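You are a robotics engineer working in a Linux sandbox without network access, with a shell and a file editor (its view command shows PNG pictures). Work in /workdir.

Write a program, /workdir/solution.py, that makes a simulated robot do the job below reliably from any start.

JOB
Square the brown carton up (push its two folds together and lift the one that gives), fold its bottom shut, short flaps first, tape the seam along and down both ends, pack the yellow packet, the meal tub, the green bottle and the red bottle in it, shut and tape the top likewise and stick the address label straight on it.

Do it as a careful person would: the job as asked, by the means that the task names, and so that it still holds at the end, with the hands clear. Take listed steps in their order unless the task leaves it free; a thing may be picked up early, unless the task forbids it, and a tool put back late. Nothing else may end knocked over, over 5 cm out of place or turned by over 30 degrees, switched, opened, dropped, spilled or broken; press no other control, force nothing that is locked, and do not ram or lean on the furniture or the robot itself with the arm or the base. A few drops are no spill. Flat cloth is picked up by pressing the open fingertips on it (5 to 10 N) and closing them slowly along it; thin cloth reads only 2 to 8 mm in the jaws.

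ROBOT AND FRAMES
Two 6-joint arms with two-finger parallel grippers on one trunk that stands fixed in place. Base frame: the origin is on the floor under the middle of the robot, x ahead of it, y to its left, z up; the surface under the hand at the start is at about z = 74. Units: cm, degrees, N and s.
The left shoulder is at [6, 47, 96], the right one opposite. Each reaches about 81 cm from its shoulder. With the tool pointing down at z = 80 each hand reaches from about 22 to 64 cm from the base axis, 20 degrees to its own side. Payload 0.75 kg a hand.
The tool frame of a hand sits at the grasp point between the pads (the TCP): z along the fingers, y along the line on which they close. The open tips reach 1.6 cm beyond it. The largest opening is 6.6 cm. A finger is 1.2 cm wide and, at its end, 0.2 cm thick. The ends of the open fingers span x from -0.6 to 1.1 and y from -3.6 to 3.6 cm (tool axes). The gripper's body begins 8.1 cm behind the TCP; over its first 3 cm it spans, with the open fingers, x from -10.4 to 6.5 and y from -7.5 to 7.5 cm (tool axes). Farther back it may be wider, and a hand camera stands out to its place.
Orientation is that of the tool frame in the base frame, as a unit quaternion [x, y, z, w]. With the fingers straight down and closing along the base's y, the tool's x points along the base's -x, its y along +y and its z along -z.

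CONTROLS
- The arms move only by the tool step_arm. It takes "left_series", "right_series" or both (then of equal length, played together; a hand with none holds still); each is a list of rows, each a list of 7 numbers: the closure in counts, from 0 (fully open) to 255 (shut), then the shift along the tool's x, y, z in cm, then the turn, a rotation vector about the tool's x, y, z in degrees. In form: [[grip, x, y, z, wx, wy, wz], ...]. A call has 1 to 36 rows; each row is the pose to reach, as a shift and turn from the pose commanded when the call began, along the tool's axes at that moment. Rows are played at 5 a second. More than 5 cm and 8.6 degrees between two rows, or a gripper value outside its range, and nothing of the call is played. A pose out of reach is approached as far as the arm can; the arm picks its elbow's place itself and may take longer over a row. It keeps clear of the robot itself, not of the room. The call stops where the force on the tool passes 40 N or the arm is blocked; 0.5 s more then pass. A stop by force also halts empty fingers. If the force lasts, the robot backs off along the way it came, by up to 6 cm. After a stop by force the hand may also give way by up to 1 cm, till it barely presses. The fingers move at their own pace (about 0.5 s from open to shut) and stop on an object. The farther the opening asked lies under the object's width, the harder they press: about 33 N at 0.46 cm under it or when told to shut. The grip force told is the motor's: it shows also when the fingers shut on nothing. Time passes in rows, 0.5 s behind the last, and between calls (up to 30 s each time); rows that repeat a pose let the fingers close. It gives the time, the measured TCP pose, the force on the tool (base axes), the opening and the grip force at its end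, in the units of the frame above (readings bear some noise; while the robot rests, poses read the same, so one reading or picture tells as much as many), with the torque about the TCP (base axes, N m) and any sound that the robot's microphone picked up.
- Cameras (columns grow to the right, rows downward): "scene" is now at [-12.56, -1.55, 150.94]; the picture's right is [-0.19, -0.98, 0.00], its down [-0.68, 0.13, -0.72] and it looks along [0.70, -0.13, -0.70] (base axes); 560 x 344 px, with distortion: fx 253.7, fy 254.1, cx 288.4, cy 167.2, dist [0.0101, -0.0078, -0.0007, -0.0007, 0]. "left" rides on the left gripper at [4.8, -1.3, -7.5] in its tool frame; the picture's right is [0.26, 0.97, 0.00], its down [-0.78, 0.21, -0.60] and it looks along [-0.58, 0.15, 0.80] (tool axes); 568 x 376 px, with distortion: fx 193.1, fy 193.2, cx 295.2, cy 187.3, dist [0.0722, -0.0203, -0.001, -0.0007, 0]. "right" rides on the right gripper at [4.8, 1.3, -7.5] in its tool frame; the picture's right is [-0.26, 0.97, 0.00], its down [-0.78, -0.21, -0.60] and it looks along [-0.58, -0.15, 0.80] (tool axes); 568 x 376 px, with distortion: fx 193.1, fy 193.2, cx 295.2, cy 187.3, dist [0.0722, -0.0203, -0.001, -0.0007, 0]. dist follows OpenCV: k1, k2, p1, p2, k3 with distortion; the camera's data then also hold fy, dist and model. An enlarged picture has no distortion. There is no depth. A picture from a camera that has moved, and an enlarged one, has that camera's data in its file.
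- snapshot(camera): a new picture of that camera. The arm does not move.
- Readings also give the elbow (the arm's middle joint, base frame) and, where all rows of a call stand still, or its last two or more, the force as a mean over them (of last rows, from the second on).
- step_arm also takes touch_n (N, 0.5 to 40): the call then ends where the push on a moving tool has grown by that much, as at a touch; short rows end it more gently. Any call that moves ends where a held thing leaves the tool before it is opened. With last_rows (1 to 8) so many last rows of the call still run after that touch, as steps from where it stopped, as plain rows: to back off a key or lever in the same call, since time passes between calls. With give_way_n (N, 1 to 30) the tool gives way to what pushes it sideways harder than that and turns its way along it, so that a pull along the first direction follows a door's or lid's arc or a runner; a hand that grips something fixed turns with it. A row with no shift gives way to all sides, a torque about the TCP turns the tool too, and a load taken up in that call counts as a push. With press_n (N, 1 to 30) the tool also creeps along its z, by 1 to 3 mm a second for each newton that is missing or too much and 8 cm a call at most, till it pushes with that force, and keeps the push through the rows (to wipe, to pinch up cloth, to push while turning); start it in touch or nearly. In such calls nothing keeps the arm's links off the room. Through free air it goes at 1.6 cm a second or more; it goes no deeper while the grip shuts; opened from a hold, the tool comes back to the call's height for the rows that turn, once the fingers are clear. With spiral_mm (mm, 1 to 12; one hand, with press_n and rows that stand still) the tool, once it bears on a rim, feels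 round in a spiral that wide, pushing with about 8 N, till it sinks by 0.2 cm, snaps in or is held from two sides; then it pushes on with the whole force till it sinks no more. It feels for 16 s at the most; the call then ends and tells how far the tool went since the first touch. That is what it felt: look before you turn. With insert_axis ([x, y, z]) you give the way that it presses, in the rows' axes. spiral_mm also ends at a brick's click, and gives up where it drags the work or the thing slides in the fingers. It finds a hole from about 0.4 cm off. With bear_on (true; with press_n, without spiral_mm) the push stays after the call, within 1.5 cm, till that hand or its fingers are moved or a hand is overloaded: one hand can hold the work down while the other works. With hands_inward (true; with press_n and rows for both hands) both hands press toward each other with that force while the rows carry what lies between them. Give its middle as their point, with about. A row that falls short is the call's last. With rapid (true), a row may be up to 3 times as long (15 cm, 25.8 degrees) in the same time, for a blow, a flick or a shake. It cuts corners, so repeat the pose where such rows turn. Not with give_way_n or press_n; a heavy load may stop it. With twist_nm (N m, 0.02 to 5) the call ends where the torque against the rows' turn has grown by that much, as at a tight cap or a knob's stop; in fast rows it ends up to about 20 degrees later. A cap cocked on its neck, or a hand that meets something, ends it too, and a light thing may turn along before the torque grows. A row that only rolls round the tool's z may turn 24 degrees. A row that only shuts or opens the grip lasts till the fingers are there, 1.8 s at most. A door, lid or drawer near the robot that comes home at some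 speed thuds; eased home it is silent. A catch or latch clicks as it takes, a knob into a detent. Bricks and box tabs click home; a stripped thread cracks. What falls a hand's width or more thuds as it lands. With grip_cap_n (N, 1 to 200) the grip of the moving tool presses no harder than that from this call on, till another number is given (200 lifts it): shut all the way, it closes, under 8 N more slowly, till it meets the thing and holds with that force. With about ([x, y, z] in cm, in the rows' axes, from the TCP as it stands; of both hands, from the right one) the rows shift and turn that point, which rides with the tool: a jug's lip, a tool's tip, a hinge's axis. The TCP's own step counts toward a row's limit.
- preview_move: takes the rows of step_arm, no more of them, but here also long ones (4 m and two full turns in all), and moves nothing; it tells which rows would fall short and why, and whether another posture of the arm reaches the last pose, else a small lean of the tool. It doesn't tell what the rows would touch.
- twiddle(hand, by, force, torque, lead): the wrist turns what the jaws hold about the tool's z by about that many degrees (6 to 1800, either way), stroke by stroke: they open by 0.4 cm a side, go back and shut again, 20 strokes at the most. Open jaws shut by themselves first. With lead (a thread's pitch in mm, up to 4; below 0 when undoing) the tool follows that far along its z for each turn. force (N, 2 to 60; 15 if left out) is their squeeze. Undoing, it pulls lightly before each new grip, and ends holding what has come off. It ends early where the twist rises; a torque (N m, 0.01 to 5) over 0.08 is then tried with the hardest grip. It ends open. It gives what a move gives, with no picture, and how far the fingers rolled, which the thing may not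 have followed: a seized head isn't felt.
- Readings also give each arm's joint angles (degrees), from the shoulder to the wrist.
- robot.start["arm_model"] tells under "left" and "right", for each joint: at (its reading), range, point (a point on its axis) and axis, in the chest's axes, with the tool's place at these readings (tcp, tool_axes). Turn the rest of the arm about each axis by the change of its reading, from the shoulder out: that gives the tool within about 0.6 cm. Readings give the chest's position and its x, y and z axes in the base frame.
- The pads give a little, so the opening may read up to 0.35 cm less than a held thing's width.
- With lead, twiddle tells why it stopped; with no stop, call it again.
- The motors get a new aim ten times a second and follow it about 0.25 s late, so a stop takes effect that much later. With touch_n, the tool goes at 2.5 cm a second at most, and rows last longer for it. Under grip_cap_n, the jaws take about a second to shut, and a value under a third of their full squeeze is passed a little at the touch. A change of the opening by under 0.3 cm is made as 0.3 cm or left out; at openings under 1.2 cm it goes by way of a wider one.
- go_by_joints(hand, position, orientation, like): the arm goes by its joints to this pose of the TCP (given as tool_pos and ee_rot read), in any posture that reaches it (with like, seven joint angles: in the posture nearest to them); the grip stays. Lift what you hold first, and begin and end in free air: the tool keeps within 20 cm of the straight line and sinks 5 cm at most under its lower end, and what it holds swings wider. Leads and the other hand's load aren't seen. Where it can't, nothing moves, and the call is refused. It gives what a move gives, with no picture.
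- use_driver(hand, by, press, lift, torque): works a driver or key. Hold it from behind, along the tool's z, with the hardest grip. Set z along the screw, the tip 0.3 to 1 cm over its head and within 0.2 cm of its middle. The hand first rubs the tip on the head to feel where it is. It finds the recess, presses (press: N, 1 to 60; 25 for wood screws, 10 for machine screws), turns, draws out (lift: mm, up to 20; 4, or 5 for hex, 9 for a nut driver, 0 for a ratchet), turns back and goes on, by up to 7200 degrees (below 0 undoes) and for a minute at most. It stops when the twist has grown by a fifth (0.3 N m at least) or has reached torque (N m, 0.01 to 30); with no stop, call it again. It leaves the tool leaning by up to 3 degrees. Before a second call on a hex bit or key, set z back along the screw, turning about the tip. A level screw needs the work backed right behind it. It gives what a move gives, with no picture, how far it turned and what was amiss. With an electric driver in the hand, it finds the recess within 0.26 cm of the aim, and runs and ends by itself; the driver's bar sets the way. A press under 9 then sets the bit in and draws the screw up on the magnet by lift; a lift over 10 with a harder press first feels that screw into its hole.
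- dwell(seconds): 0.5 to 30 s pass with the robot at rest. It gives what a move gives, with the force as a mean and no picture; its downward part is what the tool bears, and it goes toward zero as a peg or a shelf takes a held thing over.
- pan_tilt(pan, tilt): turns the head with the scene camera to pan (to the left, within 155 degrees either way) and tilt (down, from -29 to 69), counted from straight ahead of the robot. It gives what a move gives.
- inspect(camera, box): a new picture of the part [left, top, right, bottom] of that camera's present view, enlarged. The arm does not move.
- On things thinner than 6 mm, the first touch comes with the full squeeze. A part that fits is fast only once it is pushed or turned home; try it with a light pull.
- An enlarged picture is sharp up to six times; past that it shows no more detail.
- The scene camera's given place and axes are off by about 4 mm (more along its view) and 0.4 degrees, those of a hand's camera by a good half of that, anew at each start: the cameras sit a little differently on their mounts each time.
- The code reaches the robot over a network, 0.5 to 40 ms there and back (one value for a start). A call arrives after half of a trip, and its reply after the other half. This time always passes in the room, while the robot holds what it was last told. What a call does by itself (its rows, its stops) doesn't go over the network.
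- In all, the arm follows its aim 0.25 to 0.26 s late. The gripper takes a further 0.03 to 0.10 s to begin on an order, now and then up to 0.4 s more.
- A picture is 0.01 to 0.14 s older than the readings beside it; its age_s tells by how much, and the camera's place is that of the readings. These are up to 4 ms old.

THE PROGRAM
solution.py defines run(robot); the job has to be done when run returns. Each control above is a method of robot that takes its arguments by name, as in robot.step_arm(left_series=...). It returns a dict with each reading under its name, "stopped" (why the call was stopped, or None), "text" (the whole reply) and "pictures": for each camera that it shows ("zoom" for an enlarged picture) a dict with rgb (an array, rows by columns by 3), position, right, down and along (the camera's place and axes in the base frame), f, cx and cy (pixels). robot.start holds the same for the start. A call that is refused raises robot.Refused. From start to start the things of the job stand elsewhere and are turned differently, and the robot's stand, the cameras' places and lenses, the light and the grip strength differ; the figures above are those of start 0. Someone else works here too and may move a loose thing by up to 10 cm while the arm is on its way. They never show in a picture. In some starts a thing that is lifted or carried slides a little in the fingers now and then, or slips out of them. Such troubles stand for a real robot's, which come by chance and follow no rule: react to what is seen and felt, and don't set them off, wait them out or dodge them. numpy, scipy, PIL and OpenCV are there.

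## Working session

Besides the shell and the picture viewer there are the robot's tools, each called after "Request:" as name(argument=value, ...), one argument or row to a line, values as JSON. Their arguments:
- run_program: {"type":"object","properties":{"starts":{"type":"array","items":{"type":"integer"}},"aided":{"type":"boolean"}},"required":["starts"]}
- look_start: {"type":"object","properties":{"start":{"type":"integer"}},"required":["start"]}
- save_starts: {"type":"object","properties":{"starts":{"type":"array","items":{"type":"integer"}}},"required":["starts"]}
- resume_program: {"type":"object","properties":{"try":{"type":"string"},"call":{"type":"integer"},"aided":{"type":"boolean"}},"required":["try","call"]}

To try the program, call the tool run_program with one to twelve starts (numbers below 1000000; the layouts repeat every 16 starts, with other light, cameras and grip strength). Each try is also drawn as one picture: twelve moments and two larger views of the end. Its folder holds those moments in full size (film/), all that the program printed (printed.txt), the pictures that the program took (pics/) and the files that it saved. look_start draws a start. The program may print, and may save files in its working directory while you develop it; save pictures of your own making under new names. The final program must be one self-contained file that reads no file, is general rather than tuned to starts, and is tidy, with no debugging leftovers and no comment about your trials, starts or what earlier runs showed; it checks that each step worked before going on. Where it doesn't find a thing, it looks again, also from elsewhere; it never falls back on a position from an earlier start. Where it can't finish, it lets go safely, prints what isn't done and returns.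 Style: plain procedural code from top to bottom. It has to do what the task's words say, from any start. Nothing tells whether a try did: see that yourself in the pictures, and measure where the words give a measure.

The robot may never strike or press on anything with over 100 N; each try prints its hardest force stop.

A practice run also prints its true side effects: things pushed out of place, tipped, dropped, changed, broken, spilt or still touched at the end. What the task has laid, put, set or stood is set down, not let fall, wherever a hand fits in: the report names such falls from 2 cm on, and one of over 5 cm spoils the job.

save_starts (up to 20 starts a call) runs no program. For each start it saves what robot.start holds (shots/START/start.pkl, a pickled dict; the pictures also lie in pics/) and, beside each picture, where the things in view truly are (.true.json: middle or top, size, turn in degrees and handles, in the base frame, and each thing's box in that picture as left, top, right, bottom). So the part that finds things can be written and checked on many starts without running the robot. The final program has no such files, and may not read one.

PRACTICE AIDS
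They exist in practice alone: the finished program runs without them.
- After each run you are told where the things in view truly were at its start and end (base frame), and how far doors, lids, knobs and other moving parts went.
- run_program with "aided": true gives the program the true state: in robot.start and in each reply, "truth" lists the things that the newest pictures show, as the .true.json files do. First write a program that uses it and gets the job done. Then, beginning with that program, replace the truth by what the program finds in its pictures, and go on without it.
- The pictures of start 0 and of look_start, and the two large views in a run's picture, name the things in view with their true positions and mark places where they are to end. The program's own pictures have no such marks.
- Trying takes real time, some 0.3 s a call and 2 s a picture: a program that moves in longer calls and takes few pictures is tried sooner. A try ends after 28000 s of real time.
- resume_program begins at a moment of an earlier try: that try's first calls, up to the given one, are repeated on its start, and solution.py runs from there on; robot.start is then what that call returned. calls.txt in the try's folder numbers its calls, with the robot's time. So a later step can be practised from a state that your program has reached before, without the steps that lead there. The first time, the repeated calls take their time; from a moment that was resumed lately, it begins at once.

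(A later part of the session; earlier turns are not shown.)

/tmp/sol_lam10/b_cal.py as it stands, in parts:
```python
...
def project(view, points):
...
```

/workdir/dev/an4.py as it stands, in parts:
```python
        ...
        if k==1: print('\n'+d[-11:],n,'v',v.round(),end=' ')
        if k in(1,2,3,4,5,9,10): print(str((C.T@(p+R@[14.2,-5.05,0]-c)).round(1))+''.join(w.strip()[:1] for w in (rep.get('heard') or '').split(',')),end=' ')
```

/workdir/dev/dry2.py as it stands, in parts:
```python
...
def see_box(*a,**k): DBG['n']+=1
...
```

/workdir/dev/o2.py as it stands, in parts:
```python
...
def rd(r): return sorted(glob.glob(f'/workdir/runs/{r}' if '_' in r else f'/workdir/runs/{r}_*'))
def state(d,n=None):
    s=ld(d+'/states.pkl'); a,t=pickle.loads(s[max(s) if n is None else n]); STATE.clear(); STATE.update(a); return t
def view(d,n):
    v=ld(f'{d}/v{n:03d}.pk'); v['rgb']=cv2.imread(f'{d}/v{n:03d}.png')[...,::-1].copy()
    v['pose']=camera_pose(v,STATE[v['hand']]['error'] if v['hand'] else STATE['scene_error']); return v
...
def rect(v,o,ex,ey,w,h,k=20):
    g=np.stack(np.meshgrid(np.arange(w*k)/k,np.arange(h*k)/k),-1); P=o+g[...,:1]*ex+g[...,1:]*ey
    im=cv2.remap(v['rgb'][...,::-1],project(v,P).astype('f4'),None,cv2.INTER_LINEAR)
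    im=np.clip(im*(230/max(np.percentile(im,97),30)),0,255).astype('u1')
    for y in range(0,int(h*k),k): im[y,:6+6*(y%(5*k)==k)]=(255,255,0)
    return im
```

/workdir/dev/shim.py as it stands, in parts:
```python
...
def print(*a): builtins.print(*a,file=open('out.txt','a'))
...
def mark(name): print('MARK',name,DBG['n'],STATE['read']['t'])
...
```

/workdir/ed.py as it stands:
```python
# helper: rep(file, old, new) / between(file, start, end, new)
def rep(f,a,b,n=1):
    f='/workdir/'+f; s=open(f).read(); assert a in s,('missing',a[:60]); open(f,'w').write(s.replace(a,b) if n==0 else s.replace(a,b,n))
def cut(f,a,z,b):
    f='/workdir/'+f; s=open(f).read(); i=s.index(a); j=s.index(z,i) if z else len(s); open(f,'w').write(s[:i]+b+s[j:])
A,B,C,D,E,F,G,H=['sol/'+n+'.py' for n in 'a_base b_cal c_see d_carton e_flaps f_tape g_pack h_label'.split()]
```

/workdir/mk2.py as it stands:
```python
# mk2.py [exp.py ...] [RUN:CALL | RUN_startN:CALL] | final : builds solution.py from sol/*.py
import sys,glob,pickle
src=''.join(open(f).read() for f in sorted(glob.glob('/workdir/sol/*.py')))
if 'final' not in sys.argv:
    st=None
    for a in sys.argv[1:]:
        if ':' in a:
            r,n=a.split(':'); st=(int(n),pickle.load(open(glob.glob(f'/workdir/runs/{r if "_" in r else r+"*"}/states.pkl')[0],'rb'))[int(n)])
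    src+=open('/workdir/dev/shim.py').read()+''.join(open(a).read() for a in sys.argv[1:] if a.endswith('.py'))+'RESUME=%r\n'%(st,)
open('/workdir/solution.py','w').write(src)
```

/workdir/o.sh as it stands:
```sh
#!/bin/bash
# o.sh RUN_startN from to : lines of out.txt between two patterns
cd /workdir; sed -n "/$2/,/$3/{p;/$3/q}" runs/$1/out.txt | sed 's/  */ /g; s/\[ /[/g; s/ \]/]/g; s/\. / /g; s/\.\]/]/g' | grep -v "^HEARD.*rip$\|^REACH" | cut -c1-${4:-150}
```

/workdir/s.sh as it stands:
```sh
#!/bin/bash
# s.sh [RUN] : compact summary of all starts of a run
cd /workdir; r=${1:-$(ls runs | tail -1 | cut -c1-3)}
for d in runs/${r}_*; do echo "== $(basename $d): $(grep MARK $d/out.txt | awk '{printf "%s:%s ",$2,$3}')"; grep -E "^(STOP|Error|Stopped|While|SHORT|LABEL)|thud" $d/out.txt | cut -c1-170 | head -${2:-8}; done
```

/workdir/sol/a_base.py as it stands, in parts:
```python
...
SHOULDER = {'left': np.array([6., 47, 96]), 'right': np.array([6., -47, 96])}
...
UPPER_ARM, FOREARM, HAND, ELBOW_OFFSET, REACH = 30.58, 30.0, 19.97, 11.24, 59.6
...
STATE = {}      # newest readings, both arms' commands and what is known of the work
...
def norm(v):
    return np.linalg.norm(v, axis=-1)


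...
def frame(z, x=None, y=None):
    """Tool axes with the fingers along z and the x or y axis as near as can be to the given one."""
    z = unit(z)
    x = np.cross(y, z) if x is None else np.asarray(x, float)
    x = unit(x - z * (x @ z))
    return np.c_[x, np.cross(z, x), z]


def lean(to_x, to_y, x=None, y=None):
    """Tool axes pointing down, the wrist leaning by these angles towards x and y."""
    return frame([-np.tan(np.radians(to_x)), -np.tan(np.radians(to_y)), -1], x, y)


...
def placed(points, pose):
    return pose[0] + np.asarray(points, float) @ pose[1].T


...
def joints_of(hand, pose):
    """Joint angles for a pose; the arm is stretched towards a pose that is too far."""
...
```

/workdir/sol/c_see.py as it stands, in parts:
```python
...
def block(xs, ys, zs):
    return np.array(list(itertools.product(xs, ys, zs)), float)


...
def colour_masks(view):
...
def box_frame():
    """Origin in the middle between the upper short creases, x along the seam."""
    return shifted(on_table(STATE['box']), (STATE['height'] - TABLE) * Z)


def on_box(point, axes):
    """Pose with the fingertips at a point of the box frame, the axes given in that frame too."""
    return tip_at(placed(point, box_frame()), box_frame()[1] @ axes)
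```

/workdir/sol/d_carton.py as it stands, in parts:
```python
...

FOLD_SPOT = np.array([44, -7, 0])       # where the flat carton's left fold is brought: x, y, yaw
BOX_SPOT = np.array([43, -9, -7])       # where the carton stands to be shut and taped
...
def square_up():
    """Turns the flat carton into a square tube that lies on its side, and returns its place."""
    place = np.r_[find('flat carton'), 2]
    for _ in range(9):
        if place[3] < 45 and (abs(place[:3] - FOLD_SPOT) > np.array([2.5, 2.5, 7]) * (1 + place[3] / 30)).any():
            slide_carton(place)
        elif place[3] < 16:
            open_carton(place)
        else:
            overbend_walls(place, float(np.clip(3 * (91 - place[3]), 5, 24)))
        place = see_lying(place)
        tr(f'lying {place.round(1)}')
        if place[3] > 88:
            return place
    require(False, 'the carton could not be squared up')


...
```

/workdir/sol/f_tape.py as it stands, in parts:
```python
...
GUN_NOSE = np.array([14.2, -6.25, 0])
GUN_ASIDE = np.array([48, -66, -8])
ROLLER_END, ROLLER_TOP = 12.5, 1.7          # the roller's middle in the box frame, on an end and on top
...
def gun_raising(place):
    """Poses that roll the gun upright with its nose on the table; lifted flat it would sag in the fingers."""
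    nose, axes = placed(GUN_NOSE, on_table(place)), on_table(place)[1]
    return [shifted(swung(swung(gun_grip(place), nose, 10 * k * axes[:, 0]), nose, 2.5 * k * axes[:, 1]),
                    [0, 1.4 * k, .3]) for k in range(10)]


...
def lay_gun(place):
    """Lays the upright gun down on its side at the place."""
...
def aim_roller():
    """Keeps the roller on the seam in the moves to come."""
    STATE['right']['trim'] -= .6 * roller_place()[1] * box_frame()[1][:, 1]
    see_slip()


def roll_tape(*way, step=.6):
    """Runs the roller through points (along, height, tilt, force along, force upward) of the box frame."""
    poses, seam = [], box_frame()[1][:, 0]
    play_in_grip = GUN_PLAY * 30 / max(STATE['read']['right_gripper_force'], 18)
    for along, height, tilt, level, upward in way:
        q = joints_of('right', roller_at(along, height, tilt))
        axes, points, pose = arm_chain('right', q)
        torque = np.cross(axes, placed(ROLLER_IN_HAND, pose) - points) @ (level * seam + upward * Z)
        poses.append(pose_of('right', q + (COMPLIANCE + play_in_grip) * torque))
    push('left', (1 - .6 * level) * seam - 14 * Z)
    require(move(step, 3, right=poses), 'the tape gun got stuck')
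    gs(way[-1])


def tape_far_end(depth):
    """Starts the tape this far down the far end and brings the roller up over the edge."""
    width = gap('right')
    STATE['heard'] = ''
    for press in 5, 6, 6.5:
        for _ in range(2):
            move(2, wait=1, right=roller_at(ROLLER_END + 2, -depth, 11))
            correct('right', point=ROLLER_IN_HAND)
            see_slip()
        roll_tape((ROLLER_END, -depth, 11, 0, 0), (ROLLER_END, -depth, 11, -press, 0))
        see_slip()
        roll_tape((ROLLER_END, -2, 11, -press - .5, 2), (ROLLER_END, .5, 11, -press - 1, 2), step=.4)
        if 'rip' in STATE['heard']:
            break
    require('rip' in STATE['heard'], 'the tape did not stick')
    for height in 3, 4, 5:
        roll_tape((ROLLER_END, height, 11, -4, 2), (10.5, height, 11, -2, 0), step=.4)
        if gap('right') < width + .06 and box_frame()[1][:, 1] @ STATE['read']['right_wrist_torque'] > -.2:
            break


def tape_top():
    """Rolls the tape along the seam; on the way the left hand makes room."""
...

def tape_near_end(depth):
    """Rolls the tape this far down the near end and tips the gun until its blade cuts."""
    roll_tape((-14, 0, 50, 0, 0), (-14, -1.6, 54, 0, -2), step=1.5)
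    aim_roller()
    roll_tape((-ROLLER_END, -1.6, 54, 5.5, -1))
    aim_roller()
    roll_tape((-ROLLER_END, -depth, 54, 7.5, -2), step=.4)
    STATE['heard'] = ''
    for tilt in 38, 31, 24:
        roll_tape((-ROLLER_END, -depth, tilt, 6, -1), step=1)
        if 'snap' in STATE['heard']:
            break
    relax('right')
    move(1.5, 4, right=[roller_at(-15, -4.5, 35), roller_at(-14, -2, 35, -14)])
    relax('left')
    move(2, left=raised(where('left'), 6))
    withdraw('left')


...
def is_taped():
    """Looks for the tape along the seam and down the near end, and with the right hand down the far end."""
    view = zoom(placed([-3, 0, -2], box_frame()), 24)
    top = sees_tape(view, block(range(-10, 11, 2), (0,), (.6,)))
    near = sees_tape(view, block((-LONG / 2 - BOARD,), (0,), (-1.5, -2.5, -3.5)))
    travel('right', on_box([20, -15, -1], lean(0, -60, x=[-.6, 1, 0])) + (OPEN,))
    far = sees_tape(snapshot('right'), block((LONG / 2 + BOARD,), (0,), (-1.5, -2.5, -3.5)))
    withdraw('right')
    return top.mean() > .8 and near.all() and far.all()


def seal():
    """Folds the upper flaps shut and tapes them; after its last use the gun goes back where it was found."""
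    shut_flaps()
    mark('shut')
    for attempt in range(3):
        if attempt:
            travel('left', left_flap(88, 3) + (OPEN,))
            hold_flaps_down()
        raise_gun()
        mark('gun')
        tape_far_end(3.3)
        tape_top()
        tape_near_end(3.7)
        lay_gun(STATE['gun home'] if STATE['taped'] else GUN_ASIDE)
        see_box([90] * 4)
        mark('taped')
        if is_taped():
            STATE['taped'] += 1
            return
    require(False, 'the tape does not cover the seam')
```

Request:
run_program(
  starts=[9,10,11,14,12],
  aided=true,
)

```text
start 9: the program ran to its end; ended at 826 s after 407 calls; force stops 2, the hardest at 40 N; side effects: none; picture: runs/078_start9/film.png
truly, at the start (base frame, cm): brown carton middle [42.6, -6.6, 74.2], turned -91.0 degrees; yellow packet middle [49.4, 27.8, 75.7], turned 153.0 degrees; brown carton inside top [37.8, -6.5, 81.8], turned -91.0 degrees; meal tub middle [37.8, 10.5, 76.2], turned 93.0 degrees; green bottle middle [32.1, 19.9, 78.2], turned -101.0 degrees; red bottle middle [33.6, 29.4, 78.2], turned -154.0 degrees; address label middle [46.9, 15.3, 81.5], turned -85.0 degrees; brown carton left bottom flap middle [33.9, -2.9, 74.8], turned to 0.0 degrees (shut 90.0, open 0.0); brown carton front bottom flap middle [33.4, -6.4, 74.2], turned to 0.0 degrees (shut 90.0, open 0.0); brown carton left wall middle [42.6, -3.1, 74.8], turned to 2.0 degrees (shut 90.0, open 0.0); brown carton back bottom flap middle [33.0, -21.4, 75.1], turned to 0.0 degrees (shut 90.0, open 0.0); brown carton back wall middle [42.2, -21.6, 75.1], turned to 178.0 degrees (shut 90.0, open 0.0); brown carton left top flap middle [51.4, -3.3, 74.8], turned to 0.0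 degrees (shut 90.0, open 0.0); brown carton front top flap middle [51.7, -6.8, 74.2], turned to 0.0 degrees (shut 90.0, open 0.0); brown carton back top flap middle [51.3, -21.8, 75.1], turned to 0.0 degrees (shut 90.0, open 0.0); label feeder middle [49.5, 15.5, 77.7], turned -85.0 degrees
truly, at the end (base frame, cm): brown carton middle [43.6, -1.0, 86.9], turned 173.0 degrees; yellow packet middle [49.4, 27.8, 75.7], turned 153.0 degrees; brown carton inside top [42.7, -8.7, 91.6], turned 173.0 degrees; meal tub middle [37.6, 12.8, 76.2], turned 93.0 degrees; green bottle middle [32.1, 19.9, 78.2], turned -101.0 degrees; red bottle middle [33.6, 29.4, 78.2], turned -154.0 degrees; address label middle [46.6, 16.6, 81.5], turned -87.0 degrees; red tape gun middle [53.7, -42.1, 76.9], turned 35.0 degrees; brown carton back wall middle [41.2, -16.2, 86.9], turned to 92.4 degrees (shut 90.0, open 0.0); brown carton back bottom flap middle [41.7, -12.4, 92.2], turned to 90.2 degrees (shut 90.0, open 0.0)
truly, parts that move: brown carton left bottom flap turns from 90 (shut) to 0 (open) degrees: 0 at the start, 0 to 91.2 on the way, 90 at the end; brown carton front bottom flap turns from 90 (shut) to 0 (open) degrees: 0 at the start, -0.9 to 90.3 on the way, 90.3 at the end; brown carton left wall turns from 90 (shut) to 0 (open) degrees: 2 at the start, 2 to 135 on the way, 87.6 at the end; brown carton back bottom flap turns from 90 (shut) to 0 (open) degrees: 0 at the start, -1.5 to 90.3 on the way, 90.2 at the end; brown carton back wall turns from 90 (shut) to 0 (open) degrees: 178 at the start, 45 to 178 on the way, 92.4 at the end; brown carton left top flap turns from 90 (shut) to 0 (open) degrees: 0 at the start, -0.1 to 1.6 on the way, -0 at the end;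 brown carton front top flap turns from 90 (shut) to 0 (open) degrees: 0 at the start, 0 to 5.5 on the way, 1.8 at the end; brown carton back top flap turns from 90 (shut) to 0 (open) degrees: 0 at the start, 0 to 2 on the way, 0.4 at the end

start 10: the program ran to its end; ended at 651 s after 350 calls; force stops 0; side effects: none; picture: runs/078_start10/film.png
truly, at the start (base frame, cm): yellow packet middle [47.2, 32.0, 75.7], turned 40.0 degrees; brown carton inside top [45.3, -4.0, 81.8], turned -90.0 degrees; meal tub middle [33.6, 28.9, 76.2], turned -23.0 degrees; green bottle middle [43.5, 13.2, 78.2], turned -60.0 degrees; red bottle middle [36.0, 18.2, 78.2], turned -110.0 degrees; address label middle [61.0, 17.0, 81.5], turned -90.0 degrees; brown carton front bottom flap middle [40.9, -4.0, 74.2], turned to 0.0 degrees (shut 90.0, open 0.0); brown carton left bottom flap middle [41.3, -0.5, 74.8], turned to 0.0 degrees (shut 90.0, open 0.0); brown carton back bottom flap middle [40.9, -19.0, 75.1], turned to 0.0 degrees (shut 90.0, open 0.0); brown carton left wall middle [50.0, -0.5, 74.8], turned to 2.0 degrees (shut 90.0, open 0.0); brown carton back wall middle [50.0, -19.0, 75.1], turned to 178.0 degrees (shut 90.0, open 0.0); brown carton left top flap middle [58.7, -0.5, 74.8], turned to 0.0 degrees (shut 90.0, open 0.0); brown carton front top flap middle [59.1, -4.0, 74.2], turned to 0.0 degrees (shut 90.0, open 0.0); brown carton back top flap middle [59.1, -19.0, 75.1], turned to 0.0 degrees (shut 90.0, open 0.0); label feeder middle [63.6, 17.0, 77.7], turned -90.0 degrees; red tape gun middle [51.4, -42.1, 76.9], turned 10.0 degrees
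truly, at the end (base frame, cm): brown carton middle [41.7, -0.6, 86.9], turned 178.0 degrees; yellow packet middle [47.2, 32.0, 75.7], turned 40.0 degrees; brown carton inside top [41.4, -8.2, 91.6], turned 178.0 degrees; meal tub middle [33.6, 28.9, 76.2], turned -23.0 degrees; green bottle middle [43.5, 13.2, 78.2], turned -60.0 degrees; red bottle middle [36.0, 18.2, 78.2], turned -110.0 degrees; address label middle [61.0, 17.0, 81.5], turned -90.0 degrees; red tape gun middle [51.2, -42.4, 76.9], turned 10.0 degrees; brown carton back wall middle [40.8, -15.9, 86.9], turned to 91.2 degrees (shut 90.0, open 0.0); brown carton back bottom flap middle [41.0, -12.1, 92.2], turned to 90.2 degrees (shut 90.0, open 0.0)
truly, parts that move: brown carton front bottom flap turns from 90 (shut) to 0 (open) degrees: 0 at the start, 0 to 90.3 on the way, 90.3 at the end; brown carton left bottom flap turns from 90 (shut) to 0 (open) degrees: 0 at the start, 0 to 96.1 on the way, 89.9 at the end; brown carton back bottom flap turns from 90 (shut) to 0 (open) degrees: 0 at the start, -0.1 to 90.3 on the way, 90.2 at the end; brown carton left wall turns from 90 (shut) to 0 (open) degrees: 2 at the start, 2 to 135 on the way, 88.8 at the end; brown carton back wall turns from 90 (shut) to 0 (open) degrees: 178 at the start, 45 to 178 on the way, 91.2 at the end; brown carton left top flap turns from 90 (shut) to 0 (open) degrees: 0 at the start, 0 to 0 on the way, -0 at the end; brown carton front top flap turns from 90 (shut) to 0 (open) degrees: 0 at the start, -0.5 to 4.5 on the way, 2 at the end; brown carton back top flap turns from 90 (shut) to 0 (open) degrees: 0 at the start, -0.2 to 4.4 on the way, 0.9 at the end

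start 11: the program ran to its end; ended at 664 s after 352 calls; force stops 0; side effects: none; picture: runs/078_start11/film.png
truly, at the start (base frame, cm): brown carton middle [51.1, -4.7, 74.2], turned -90.0 degrees; yellow packet middle [46.5, 26.9, 75.7], turned 21.0 degrees; brown carton inside top [46.4, -4.7, 81.8], turned -90.0 degrees; meal tub middle [58.1, 27.5, 76.2], turned -96.0 degrees; green bottle middle [39.0, 17.2, 78.2], turned -126.0 degrees; red bottle middle [37.7, 28.5, 78.2], turned -130.0 degrees; address label middle [61.0, 17.0, 81.5], turned -90.0 degrees; brown carton left bottom flap middle [42.4, -1.2, 74.8], turned to 0.0 degrees (shut 90.0, open 0.0); brown carton front bottom flap middle [42.0, -4.7, 74.2], turned to 0.0 degrees (shut 90.0, open 0.0); brown carton back bottom flap middle [41.9, -19.7, 75.1], turned to 0.0 degrees (shut 90.0, open 0.0); brown carton left wall middle [51.1, -1.2, 74.8], turned to 2.0 degrees (shut 90.0, open 0.0); label feeder middle [63.6, 17.0, 77.7], turned -90.0 degrees; brown carton back wall middle [51.1, -19.7, 75.1], turned to 178.0 degrees (shut 90.0, open 0.0); brown carton left top flap middle [59.9, -1.2, 74.8], turned to 0.0 degrees (shut 90.0, open 0.0); brown carton front top flap middle [60.2, -4.8, 74.2], turned to 0.0 degrees (shut 90.0, open 0.0)
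truly, at the end (base frame, cm): brown carton middle [43.6, -0.5, 86.9], turned 176.0 degrees; yellow packet middle [46.5, 26.9, 75.7], turned 21.0 degrees; brown carton inside top [43.1, -8.2, 91.6], turned 176.0 degrees; meal tub middle [58.1, 27.5, 76.2], turned -96.0 degrees; green bottle middle [39.0, 17.2, 78.2], turned -126.0 degrees; red bottle middle [37.7, 28.5, 78.2], turned -130.0 degrees; address label middle [61.0, 17.0, 81.5], turned -90.0 degrees; red tape gun middle [51.8, -42.5, 76.9], turned 12.0 degrees; brown carton back wall middle [42.2, -15.8, 86.9], turned to 91.8 degrees (shut 90.0, open 0.0); brown carton back bottom flap middle [42.4, -12.0, 92.2], turned to 90.2 degrees (shut 90.0, open 0.0)
truly, parts that move: brown carton left bottom flap turns from 90 (shut) to 0 (open) degrees: 0 at the start, 0 to 90.8 on the way, 90 at the end; brown carton front bottom flap turns from 90 (shut) to 0 (open) degrees: 0 at the start, 0 to 90.3 on the way, 90.3 at the end; brown carton back bottom flap turns from 90 (shut) to 0 (open) degrees: 0 at the start, -0.6 to 90.3 on the way, 90.2 at the end; brown carton left wall turns from 90 (shut) to 0 (open) degrees: 2 at the start, 2 to 135 on the way, 88.2 at the end; brown carton back wall turns from 90 (shut) to 0 (open) degrees: 178 at the start, 45 to 178 on the way, 91.8 at the end; brown carton left top flap turns from 90 (shut) to 0 (open) degrees: 0 at the start, 0 to 0 on the way, -0 at the end; brown carton front top flap turns from 90 (shut) to 0 (open) degrees: 0 at the start, 0 to 3.8 on the way, 1.2 at the end; brown carton right bottom flap turns from 90 (shut) to 0 (open) degrees: -0 at the start, -0.5 to 95.7 on the way, 90 at the end

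start 14: the program ran to its end; ended at 645 s after 351 calls; force stops 0; side effects: none; picture: runs/078_start14/film.png
truly, at the start (base frame, cm): brown carton middle [50.0, -4.0, 74.2], turned -90.0 degrees; yellow packet middle [51.1, 12.9, 75.7], turned -40.0 degrees; brown carton inside top [45.3, -4.0, 81.8], turned -90.0 degrees; meal tub middle [34.1, 16.1, 76.2], turned -94.0 degrees; green bottle middle [50.1, 21.9, 78.2], turned 104.0 degrees; red bottle middle [42.2, 32.7, 78.2], turned -29.0 degrees; address label middle [61.0, 17.0, 81.5], turned -90.0 degrees; brown carton back bottom flap middle [40.9, -19.0, 75.1], turned to 0.0 degrees (shut 90.0, open 0.0); brown carton front bottom flap middle [40.9, -4.0, 74.2], turned to 0.0 degrees (shut 90.0, open 0.0); brown carton left bottom flap middle [41.3, -0.5, 74.8], turned to 0.0 degrees (shut 90.0, open 0.0); brown carton back wall middle [50.0, -19.0, 75.1], turned to 178.0 degrees (shut 90.0, open 0.0); brown carton left wall middle [50.0, -0.5, 74.8], turned to 2.0 degrees (shut 90.0, open 0.0); brown carton back top flap middle [59.1, -19.0, 75.1], turned to 0.0 degrees (shut 90.0, open 0.0); brown carton front top flap middle [59.1, -4.0, 74.2], turned to 0.0 degrees (shut 90.0, open 0.0); brown carton left top flap middle [58.7, -0.5, 74.8], turned to 0.0 degrees (shut 90.0, open 0.0); label feeder middle [63.6, 17.0, 77.7], turned -90.0 degrees
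truly, at the end (base frame, cm): brown carton middle [43.8, -1.9, 86.9], turned 174.0 degrees; yellow packet middle [51.1, 12.9, 75.7], turned -40.0 degrees; brown carton inside top [43.0, -9.5, 91.6], turned 174.0 degrees; meal tub middle [34.1, 16.1, 76.2], turned -94.0 degrees; green bottle middle [50.1, 21.9, 78.2], turned 104.0 degrees; red bottle middle [42.2, 32.7, 78.2], turned -29.0 degrees; address label middle [61.0, 17.0, 81.5], turned -90.0 degrees; red tape gun middle [51.6, -42.6, 76.9], turned 9.0 degrees; brown carton back wall middle [41.5, -17.1, 86.9], turned to 92.6 degrees (shut 90.0, open 0.0); brown carton back bottom flap middle [41.9, -13.3, 92.2], turned to 90.1 degrees (shut 90.0, open 0.0)
truly, parts that move: brown carton back bottom flap turns from 90 (shut) to 0 (open) degrees: 0 at the start, -1.5 to 90.3 on the way, 90.1 at the end; brown carton front bottom flap turns from 90 (shut) to 0 (open) degrees: 0 at the start, -1.5 to 90.2 on the way, 90.2 at the end; brown carton left bottom flap turns from 90 (shut) to 0 (open) degrees: 0 at the start, 0 to 92.9 on the way, 89.9 at the end; brown carton back wall turns from 90 (shut) to 0 (open) degrees: 178 at the start, 45 to 178 on the way, 92.6 at the end; brown carton left wall turns from 90 (shut) to 0 (open) degrees: 2 at the start, 2 to 135 on the way, 87.4 at the end; brown carton back top flap turns from 90 (shut) to 0 (open) degrees: 0 at the start, 0 to 2.9 on the way, 1.3 at the end; brown carton front top flap turns from 90 (shut) to 0 (open) degrees: 0 at the start, -0.8 to 4.8 on the way, 1.9 at the end; brown carton left top flap turns from 90 (shut) to 0 (open) degrees: 0 at the start, 0 to 0 on the way, -0 at the end

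start 12: the program ran to its end; ended at 659 s after 350 calls; force stops 0; side effects: none; picture: runs/078_start12/film.png
truly, at the start (base frame, cm): brown carton middle [45.0, -4.0, 74.2], turned -90.0 degrees; yellow packet middle [41.3, 27.4, 75.7], turned -143.0 degrees; brown carton inside top [40.3, -4.0, 81.8], turned -90.0 degrees; meal tub middle [46.5, 11.5, 76.2], turned 140.0 degrees; green bottle middle [33.4, 18.3, 78.2], turned -108.0 degrees; red bottle middle [32.8, 25.7, 78.2], turned -63.0 degrees; address label middle [56.0, 17.0, 81.5], turned -90.0 degrees; brown carton left bottom flap middle [36.3, -0.5, 74.8], turned to 0.0 degrees (shut 90.0, open 0.0); brown carton front bottom flap middle [35.9, -4.0, 74.2], turned to 0.0 degrees (shut 90.0, open 0.0); brown carton left wall middle [45.0, -0.5, 74.8], turned to 2.0 degrees (shut 90.0, open 0.0); brown carton back bottom flap middle [35.9, -19.0, 75.1], turned to 0.0 degrees (shut 90.0, open 0.0); brown carton back wall middle [45.0, -19.0, 75.1], turned to 178.0 degrees (shut 90.0, open 0.0); brown carton left top flap middle [53.7, -0.5, 74.8], turned to 0.0 degrees (shut 90.0, open 0.0); brown carton front top flap middle [54.1, -4.0, 74.2], turned to 0.0 degrees (shut 90.0, open 0.0); brown carton back top flap middle [54.1, -19.0, 75.1], turned to 0.0 degrees (shut 90.0, open 0.0); label feeder middle [58.6, 17.0, 77.7], turned -90.0 degrees
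truly, at the end (base frame, cm): brown carton middle [43.5, -1.2, 86.9], turned 176.0 degrees; yellow packet middle [41.3, 27.4, 75.7], turned -143.0 degrees; brown carton inside top [43.0, -8.9, 91.6], turned 176.0 degrees; meal tub middle [46.5, 11.5, 76.2], turned 140.0 degrees; green bottle middle [33.4, 18.3, 78.2], turned -108.0 degrees; red bottle middle [32.8, 25.7, 78.2], turned -63.0 degrees; address label middle [56.0, 17.0, 81.5], turned -90.0 degrees; red tape gun middle [45.9, -42.0, 76.9], turned 10.0 degrees; brown carton back wall middle [42.2, -16.5, 86.9], turned to 91.1 degrees (shut 90.0, open 0.0); brown carton back bottom flap middle [42.4, -12.7, 92.2], turned to 90.1 degrees (shut 90.0, open 0.0)
truly, parts that move: brown carton left bottom flap turns from 90 (shut) to 0 (open) degrees: 0 at the start, 0 to 90 on the way, 89.9 at the end; brown carton front bottom flap turns from 90 (shut) to 0 (open) degrees: 0 at the start, 0 to 90.3 on the way, 90.2 at the end; brown carton left wall turns from 90 (shut) to 0 (open) degrees: 2 at the start, 2 to 135 on the way, 88.9 at the end; brown carton back bottom flap turns from 90 (shut) to 0 (open) degrees: 0 at the start, 0 to 90.3 on the way, 90.1 at the end; brown carton back wall turns from 90 (shut) to 0 (open) degrees: 178 at the start, 45 to 178 on the way, 91.1 at the end; brown carton left top flap turns from 90 (shut) to 0 (open) degrees: 0 at the start, 0 to 0 on the way, -0 at the end; brown carton front top flap turns from 90 (shut) to 0 (open) degrees: 0 at the start, -0.6 to 5.1 on the way, 1.8 at the end; brown carton back top flap turns from 90 (shut) to 0 (open) degrees: 0 at the start, 0 to 4 on the way, 1.1 at the end
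```

```bash
cd /workdir && ./s.sh | sed 's/calibrate.*erect_carton//'; sed -i 's/if k in(1,2,3,4,5,9,10)/if k in(1,2,3,4,5,6,9,10)/; s/(C.T@(p+R@\[14.2,-5.05,0\]-c)).round(1)/(C.T@(p+R@[14.2,-5.05,0]-c)).round(1)[1:]/' dev/an4.py; python3 dev/an4.py 078 | tr -s ' ' | sed 's/\[ /[/g; s/\. / /g'
```

```text
== 078_start10: :108 creased:126 shut:166 gun:178 taped:213 gun:233 taped:268 gun:288 taped:323 FAILED:328 
Stopped: the tape does not cover the seam. Not done: shutting and taping the bottom, turning the carton over, packing, shutting and taping the top, sticking the label on.
== 078_start11: :109 creased:129 shut:169 gun:180 taped:215 gun:235 taped:270 gun:290 taped:325 FAILED:330 
Stopped: the tape does not cover the seam. Not done: shutting and taping the bottom, turning the carton over, packing, shutting and taping the top, sticking the label on.
== 078_start12: :109 creased:129 shut:169 gun:181 taped:216 gun:235 taped:270 gun:289 taped:324 FAILED:329 
Stopped: the tape does not cover the seam. Not done: shutting and taping the bottom, turning the carton over, packing, shutting and taping the top, sticking the label on.
== 078_start14: :108 creased:127 shut:167 gun:179 taped:214 gun:234 taped:269 gun:289 taped:324 FAILED:329 
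Stopped: the tape does not cover the seam. Not done: shutting and taping the bottom, turning the carton over, packing, shutting and taping the top, sticking the label on.
== 078_start9: :167 creased:187 shut:227 gun:238 taped:273 gun:292 taped:327 gun:346 taped:381 FAILED:386 
STOP 83 ['erect_carton:848', 'square_up:799', 'overbend_walls:768', 'send_rows:221'] row 20 (left hand): the force on the tool passed its limit at 40 N (the reading
STOP 113 ['erect_carton:848', 'square_up:797', 'open_carton:743', 'send_rows:221'] row 4 (right hand): the arm was blocked (hand on something outside); the comman
STOP 114 ['erect_carton:848', 'square_up:797', 'open_carton:743', 'send_rows:221'] row 2 (left hand): the force on the tool passed its limit at 40 N (the readings
Stopped: the tape does not cover the seam. Not done: shutting and taping the bottom, turning the carton over, packing, shutting and taping the top, sticking the label on.

078_start10 183 v [-2 4 8.] [-0.2 -4.5]r [-0.5 -0.5]rr [0.3 1.7]r [-0.4 1.7]rrr [-0.4 1.7]r [-0.2 1.6]rr [-1 -1.8]r [-1.3 -3.9]r 
078_start10 238 v [1 4 8.] [0.1 -4.2]r [0.1 -0.4]rr [0.7 1.8] [-0.3 1.7]rrr [0.1 1.7]rr [-0.2 1.6]r [-0.5 -1.4]r [-0.7 -3.7]r 
078_start10 293 v [-2 0 8.] [0.4 -4.1]r [0.5 -0.2]rr [1.1 1.9] [0.3 1.7]rrr [0.2 1.7]r [0.4 1.7]rr [0.5 -2.2]r [0.5 -4.9]r 
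078_start11 185 v [1 4 10.] [0.1 -4.4]r [0.1 -0.4]r [0.5 1.7] [-0 1.7]rrr [-0.1 1.7]r [-0 1.6]rr [-0.3 -2.8] [-0.2 -5.2]r 
078_start11 240 v [-3 6 11.] [0.2 -4.9]r [0.7 -1 ]rr [1.9 1.8] [0 1.7]rr [0.1 1.6]r [0.2 1.7]rr [-0.1 -2.9] [0.4 -5.4]sr 
078_start11 295 v [-0 3 11.] [0.1 -5.1] [0.1 -1.4]rr [0.6 1.7]r [-0 1.6]rr [-0.1 1.6]r [-0.1 1.7]rr [-0.3 -2.7] [-0.4 -5.1] 
078_start12 186 v [-1 5 10.] [-0 -4.1]r [-0.3 -0.2]r [1.4 1.9] [-0.2 1.7]rrr [-0.1 1.7]rr [-0.3 1.6]r [-1.1 -1.8] [0.1 -4.3] 
078_start12 240 v [-1 5 10.] [0.2 -3.7]r [0.4 0.2]rr [2.1 2.1] [0.5 1.7]rr [0.4 1.7]rr [0.1 1.7]r [-0.3 -1.9]r [-0 -4.4] 
078_start12 294 v [-1 4 10.] [0 -4.1]r [0.2 -0.3]r [1.5 1.7] [-0.1 1.7]rr [-0.1 1.7]r [0 1.6]rr [-0.3 -2.2] [-0.3 -4.7] 
078_start14 184 v [-1 1 7.] [-0.1 -4.3]r [-0 -0.5]rr [0.4 1.8] [-0.1 1.7]rrr [0.1 1.7]r [0.2 1.7]rr [-0 -1.7]r [-0.1 -4.1]r 
078_start14 239 v [-0 2 8.] [0 -4.2]r [0.2 -0.4]rr [0.6 1.7]r [0.1 1.6]rrr [0.4 1.7]r [0.5 1.7]rr [0.4 -1.5]r [0.3 -3.8]r 
078_start14 294 v [-0 3 8.] [0.1 -4.2]r [-0.2 -0.5]rr [0.6 1.7] [-0.2 1.6]rrr [0.2 1.7]r [0.2 1.7]rr [0.1 -1.5]r [0 -4.]r 
/078_start9 243 v [-1 1 6.] [0.1 -4.2]r [0.1 -0.4]rr [0.9 1.7] [0 1.7]rrr [-0.2 1.7]r [-0 1.7]r [-0.2 -2.5]r [0.1 -4.6]r 
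/078_start9 297 v [0 2 8.] [0.2 -4.1]r [-0.1 -0.2]rr [0.4 1.8] [-0.1 1.7]rrr [-0.2 1.7]rr [-0 1.6]r [0 -2.1]r [0.2 -4 ]r 
/078_start9 351 v [-1 2 7.] [0 -4.4]r [-0 -0.6]rr [1 1.7] [-0.1 1.7]rrr [-0.1 1.7]r [-0.1 1.7]rr [-0.1 -2 ]r [-0 -4.4]r 
```

```bash
cd /workdir && for s in 10 11 12 14; do grep "NOTE tint" runs/078_start$s/out.txt | cut -c11- | tr -s ' ' | tr '\n' ' '; echo; done; python3 - <<'E'
exec(open('/workdir/dev/o2.py').read())
ims=[]
for s,n in ((10,214),(11,216),(12,217),(12,271),(14,215)):
    d=rd(f'078_start{s}')[0]; state(d,n); v=view(d,n); c,C=box_frame()
    ims.append(rect(v,c+C@[-11.35,9,1],-C[:,1],-Z,18,11,12))
a=np.vstack([np.hstack(ims[:3]),np.hstack(ims[3:]+ims[:1])])
b=cv2.imread('runs/078_start14/v217.png'); b=cv2.resize(b,(int(568*264/376),264))
cv2.imwrite('pics/m.png',np.hstack([a,b]))
E
```

```text
214 [10 11 11 11 12 12 12 12 12 12 12] 214 [15 15 15] 216 [0 0 0] 269 [11 11 11 11 12 12 12 12 12 12 12] 269 [15 15 15] 271 [0 0 0] 324 [10 11 11 11 12 12 12 12 12 12 12] 324 [15 14 14] 326 [0 0 0] 
216 [11 11 11 11 11 11 11 12 12 12 12] 216 [14 14 13] 218 [0 0 0] 271 [11 11 11 11 11 11 12 12 11 12 12] 271 [13 13 14] 273 [0 0 0] 326 [11 11 11 11 11 11 12 11 12 12 12] 326 [14 14 14] 328 [0 0 0] 
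217 [12 12 13 12 14 13 13 13 13 13 13] 217 [0 0 0] 219 [0 0 0] 271 [12 13 13 12 13 13 12 13 14 13 14] 271 [14 13 2] 273 [0 0 0] 325 [12 12 13 13 13 13 13 14 13 13 13] 325 [12 15 2] 327 [0 0 0] 
215 [10 11 11 10 11 11 11 12 11 12 11] 215 [14 13 14] 217 [0 0 0] 270 [10 10 10 11 11 11 11 12 12 11 11] 270 [12 14 13] 272 [0 0 0] 325 [10 10 11 11 11 11 11 11 12 11 12] 325 [14 14 13] 327 [0 0 0] 
```

View /workdir/pics/m.png

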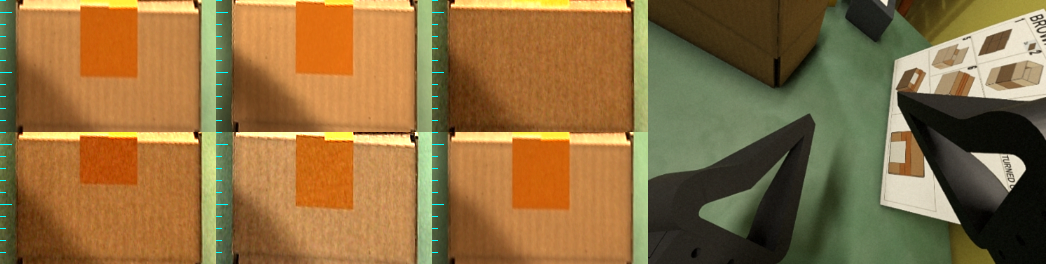

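```bash
cd /workdir && for s in 11 12 14; do grep -E "^\(-12.5, -(1.6|3.7), 54|^\(12.5, (-3.3|0.5)" runs/078_start$s/out.txt | sed -E 's/.* T ([-0-9.]+) g ([0-9.]+)(.*)/\1\3;/' | tr -d '\n' | sed 's/rip/r/g'; echo; done;  ./o.sh 078_start9 "MARK slide" "MARK square" 130 | grep -v "^roll" | head -24
```

```text
-0.81 r;-0.82 r;0.93 ;0.96 r;-0.78 r;-0.79 r, r;0.87 ;0.99 snap, r;-0.82 ;-0.79 r, r;0.87 ;0.88 ;
-0.75 r;-0.73 r;0.75 ;0.84 ;-0.82 r;-0.66 r, r;0.82 r;0.87 ;-0.76 r;-0.79 r;0.81 ;0.81 ;
-1.02 r;-1.05 r, r;1.08 r;1.11 r;-1.08 r;-1.05 r, r;1.08 r;1.0 r;-1.07 r;-1.03 r, r;1.08 r;1.17 r;
MARK slide_gun 60 104.3
lying [43.4 -6.9 1.3 0.8] 70 ton [44.1, -17.8, 74.2] y-88 t0
lying [44.4 -6.5 1.2 28.6] 82 ton [44.8, -17.5, 74.2] y-89 t0
STOP 83 ['erect_carton:848', 'square_up:799', 'overbend_walls:768', 'send_rows:221'] row 20 (left hand): the force on the tool pas
 86 lw=80 ton [44.6, -17.8, 74.6] y-89 t2
 87 lw=96 ton [44.6, -17.8, 74.3] y-89 t1
 90 lw=46 ton [43.9, -3.1, 74.2] y-89 t0
 92 lw=37 ton [44.8, -1.0, 74.2] y-84 t0
 94 lw=43 ton [44.3, -0.7, 74.2] y-88 t0
 95 lw=43 ton [44.3, -0.7, 74.2] y-88 t0
lying [43.7 10.2 0.9 44.5] 98 ton [44.3, -0.7, 74.2] y-88 t0
lying [43.5 -8.3 1.9 5] 106 ton [44.1, -19.1, 74.2] y-88 t0
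STOP 113 ['erect_carton:848', 'square_up:797', 'open_carton:743', 'send_rows:221'] row 4 (right hand): the arm was blocked (hand o
STOP 114 ['erect_carton:848', 'square_up:797', 'open_carton:743', 'send_rows:221'] row 2 (left hand): the force on the tool passed
lying [44 -2.3 -1 4.8] 119 ton [44.1, -13.2, 74.2] y-91 t0
lying [43.8 -6.9 -0.4 4.6] 127 ton [44.0, -17.8, 74.2] y-90 t0
lying [44.2 -7.4 0.2 20.3] 139 ton [44.4, -18.4, 74.2] y-90 t0
 142 lw=84 ton [44.0, -18.6, 74.2] y-91 t0
 143 lw=97 ton [44.3, -19.0, 74.3] y-89 t1
 147 lw=116 ton [44.0, -17.8, 74.2] y-89 t0
 149 lw=135 ton [44.6, -17.1, 74.2] y-89 t0
 151 lw=106 ton [44.1, -18.4, 74.2] y-89 t0
 152 lw=93 ton [44.1, -18.4, 74.2] y-89 t0
lying [43.5 -7.8 0.4 95.3] 155 ton [44.1, -18.4, 74.2] y-89 t0
```

```bash
cd /workdir && python3 - <<'E'
exec(open('/workdir/dev/o2.py').read())
d=rd('076_start9')[0]; state(d,171); v=view(d,171); m=colour_masks(v)['table']
for x in (35,48):
  print(x,[ (y,int(m[tuple(np.clip(project(v,[x,y,74]).astype(int)[::-1],0,[375,567]))])) for y in range(-74,-96,-3)])
import json; L=json.load(open('dev/layouts.json'))
print(sorted((round(p[1]-{'address label':6,'yellow packet':4.4,'meal tub':2.75}.get(k,2),1),k[:6],round(p[0]),n) for n,l in L.items() for k,p in l.items() if k in('address label','yellow packet','meal tub','green bottle','red bottle'))[:8])
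for r,n in(('076_start7',211),('076_start7',441)):
  d=rd(r)[0]; state(d,n); v=view(d,n)
  for tip,ax in (([20,-15,0],lean(0,-48,x=Y)),([19,-17,2],frame([-.15,1,-.35],x=Z)),([19,-17,3],frame([0,1,-.3],x=Z)),([19,-16,3],frame([0,1,-.4],x=[.3,0,1]))):
    P=on_box(tip,ax); v['pose']=(P[0]+P[1]@v['mount'][0],P[1]@v['mount'][1])
    print(joints_of('right',P).round(),round(norm(P[0]-HAND*P[1][:,2]-SHOULDER['right']),1),project(v,placed(block((11.35,),(5.5,0,-5.5),(-1.5,)),box_frame())).round().ravel(),project(v,placed([11.35,0,-3.5],box_frame())).round())
E
```

```text
35 [(-74, 1), (-77, 1), (-80, 1), (-83, 0), (-86, 0), (-89, 0), (-92, 0), (-95, 0)]
48 [(-74, 0), (-77, 0), (-80, 0), (-83, 0), (-86, 0), (-89, 0), (-92, 0), (-95, 0)]
[(7.8, 'meal t', 38, '9'), (8.4, 'addres', 63, '1'), (8.5, 'addres', 64, '3'), (8.5, 'yellow', 51, '14'), (8.6, 'meal t', 38, '13'), (8.8, 'green ', 40, '5'), (8.8, 'meal t', 46, '12'), (8.9, 'addres', 52, '13')]
[ 6. 44. 60. 50. 73. 86.] 55.3 [154. -44. 157.   9. 161.  69.] [177.  33.]
[-1. 51. 57. 70. 89. 71.] 55.9 [255.  54. 248.  77. 238. 105.] [255.  93.]
[-1. 45. 70. 76. 80. 67.] 52.8 [238.  80. 234. 101. 229. 128.] [242. 115.]
[ 0. 43. 69. 71. 78. 89.] 53.1 [234.  90. 235. 114. 237. 144.] [247. 124.]
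[ 6. 48. 67. 53. 65. 78.] 53.6 [154. -44. 157.   9. 161.  70.] [177.  34.]
[-1. 56. 62. 72. 84. 62.] 54.7 [255.  54. 248.  77. 238. 106.] [255.  93.]
[-1. 50. 74. 79. 77. 57.] 51.6 [238.  80. 234. 101. 229. 128.] [242. 115.]
[ 0. 48. 74. 75. 73. 79.] 51.7 [234.  90. 235. 114. 237. 144.] [247. 124.]
```

```bash
cd /workdir && python3 - <<'E'
exec(open('ed.py').read())
rep(F,"on_box([20, -15, -1], lean(0, -60, x=[-.6, 1, 0]))","on_box([20, -16, 3.5], frame([0, 1, -.35], x=Z))")
rep(F,"GUN_PLAY * 30 / max(STATE['read']['right_gripper_force'], 18)","GUN_PLAY * (30 / max(STATE['read']['right_gripper_force'], 20)) ** 2")
rep(F,"[48, -66, -8]","[48, -69, -8]")
rep(F,"[0, 1.4 * k, .3]","[0, 1.7 * k, .3]")
rep(D,"FOLD_SPOT = np.array([44, -7, 0])       #","FOLD_SPOT = np.array([44, -10, 0])      #")
rep(D,"np.array([2.5, 2.5, 7]) * (1 + place[3] / 30)","np.array([2.5, 2, 7]) * (1 + place[3] / 30)")
cut(F,"def tape_near_end","    STATE['heard'] = ''\n    for tilt",'''def tape_near_end(depth, tilt):
    """Rolls the tape this far down the near end and tips the gun until its blade cuts.

    The farther the handle is tilted, the less the pressure twists it in the fingers.
    """
    roll_tape((-14, 0, tilt - 4, 0, 0), (-14, -1.6, tilt, 0, -2), step=1.5)
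    for press in 5.5, 7:
        aim_roller()
        roll_tape((-ROLLER_END, -1.6, tilt, press, -1))
    roll_tape((-ROLLER_END, -depth, tilt, 9, -2), step=.4)
''')
rep(F,"""    for tilt in 38, 31, 24:
        roll_tape((-ROLLER_END, -depth, tilt, 6, -1), step=1)""","""    for tipped in 38, 31, 24:
        roll_tape((-ROLLER_END, -depth, tipped, 6, -1), step=1)""")
rep(F,"tape_near_end(3.7)","tape_near_end(3.7, 56 if STATE['taped'] else 66)")
E
python3 mk2.py; for a in -6 9; do A=$a python3 dev/dry2.py | grep -v "table -0\|table -1.0\|MARK\|clear" | cut -c1-150; done
cat > dev/x6.py <<'E'
def main():
    tape_far_end(3.3); tape_top(); tape_near_end(3.7,66); lay_gun(GUN_ASIDE); see_box([90]*4); print('NOTE',is_taped()); STATE['taped']=1
    for f in turn_over,pack,seal,stick_label: f(); mark(f.__name__)
E
python3 mk2.py dev/x6.py 078_start12:181
```

```text
(no output)
```

Request:
resume_program(
  try="078_start12",
  call=181,
  aided=true,
)

```text
start 12: the program ran to its end; ended at 684 s after 159 calls; force stops 0; side effects: order gun on the floor; picture: runs/079_start12/film.png
truly, at the start (base frame, cm): brown carton middle [45.0, -4.0, 74.2], turned -90.0 degrees; yellow packet middle [41.3, 27.4, 75.7], turned -143.0 degrees; brown carton inside top [40.3, -4.0, 81.8], turned -90.0 degrees; meal tub middle [46.5, 11.5, 76.2], turned 140.0 degrees; green bottle middle [33.4, 18.3, 78.2], turned -108.0 degrees; red bottle middle [32.8, 25.7, 78.2], turned -63.0 degrees; address label middle [56.0, 17.0, 81.5], turned -90.0 degrees; brown carton left bottom flap middle [36.3, -0.5, 74.8], turned to 0.0 degrees (shut 90.0, open 0.0); brown carton front bottom flap middle [35.9, -4.0, 74.2], turned to 0.0 degrees (shut 90.0, open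 0.0); brown carton left wall middle [45.0, -0.5, 74.8], turned to 2.0 degrees (shut 90.0, open 0.0); brown carton back bottom flap middle [35.9, -19.0, 75.1], turned to 0.0 degrees (shut 90.0, open 0.0); brown carton back wall middle [45.0, -19.0, 75.1], turned to 178.0 degrees (shut 90.0, open 0.0); brown carton left top flap middle [53.7, -0.5, 74.8], turned to 0.0 degrees (shut 90.0, open 0.0); brown carton front top flap middle [54.1, -4.0, 74.2], turned to 0.0 degrees (shut 90.0, open 0.0); brown carton back top flap middle [54.1, -19.0, 75.1], turned to 0.0 degrees (shut 90.0, open 0.0); label feeder middle [58.6, 17.0, 77.7], turned -90.0 degrees
truly, at the end (base frame, cm): brown carton middle [37.0, 3.1, 79.5], turned 0.0 degrees; yellow packet middle [40.7, -7.9, 76.5], turned -81.0 degrees; meal tub middle [34.9, -8.5, 76.8], turned 40.0 degrees; green bottle middle [33.4, 18.3, 78.2], turned -108.0 degrees; red bottle middle [32.8, 25.7, 78.2], turned -63.0 degrees; address label middle [56.0, 17.0, 81.5], turned -90.0 degrees; brown carton back top flap middle [37.4, -14.7, 87.7], turned to -39.8 degrees (shut 90.0, open 0.0)
truly, parts that move: brown carton left bottom flap turns from 90 (shut) to 0 (open) degrees: 0 at the start, 0 to 90 on the way, 89.7 at the end; brown carton front bottom flap turns from 90 (shut) to 0 (open) degrees: 0 at the start, 0 to 90.3 on the way, 90 at the end; brown carton left wall turns from 90 (shut) to 0 (open) degrees: 2 at the start, 2 to 135 on the way, 88.9 at the end; brown carton back bottom flap turns from 90 (shut) to 0 (open) degrees: 0 at the start, 0 to 90.3 on the way, 89.8 at the end; brown carton back wall turns from 90 (shut) to 0 (open) degrees: 178 at the start, 45 to 178 on the way, 91.1 at the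 end; brown carton left top flap turns from 90 (shut) to 0 (open) degrees: 0 at the start, 0 to 0 on the way, 0 at the end; brown carton front top flap turns from 90 (shut) to 0 (open) degrees: 0 at the start, -1 to 5.1 on the way, 0.9 at the end; brown carton back top flap turns from 90 (shut) to 0 (open) degrees: 0 at the start, -40.6 to 4 on the way, -39.8 at the end
```

```bash
cd /workdir && ./s.sh; cat > t.sh <<'E'
#!/bin/bash
cd /workdir; for d in runs/$1*; do echo $(basename $d) $(grep -E "^\(-12.5, -(1.6|3.7), [56]6|^\(12.5, (-3.3|0.5)" $d/out.txt | sed -E 's/.* T ([-0-9.]+) g ([0-9.]+)(.*)/\1\3;/' | tr -d '\n ,' | sed 's/rip/r/g; s/snap/s/g') $(grep "NOTE tint" $d/out.txt | cut -d'[' -f2 | tr -d ']' | awk '{m=99; for(i=1;i<=NF;i++) if($i<m)m=$i; printf m" "}'); done
E
chmod +x t.sh; ./t.sh 079; python3 dev/an4.py 079 | tr -s ' ' | sed 's/\[ /[/g; s/\. / /g'
```

```text
== 079_start12: turn_over:246 spread:263 
HEARD 210 thud
(-12.5, -3.7, 31, 6, -1) 210 rol [-8.3  1.2  0.6] phi 50 inh [-6.9 -4.5 -3.7] t 45 box [ 0.1  0.4 -0.4] F [-3 -6 -2] T 0.02 g 0.0 thud
Error ['pack:1448', 'pick:1392', 'hover:1646', 'hover:664', 'require:35'] RuntimeError: the green bottle could not be approached
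079_start12 -0.82r;-0.79r;0.19;0.36;-0.44; 1 0 6

079_start12 186 v [-3 5 12.] [-0.2 -4.1]r [-0.2 -0.4]r [1.9 1.9] [1.8 1.8] [0.2 1.7]srr [-0.3 1.7]r [10.8 10.8] [9.4 -1.5] 
```

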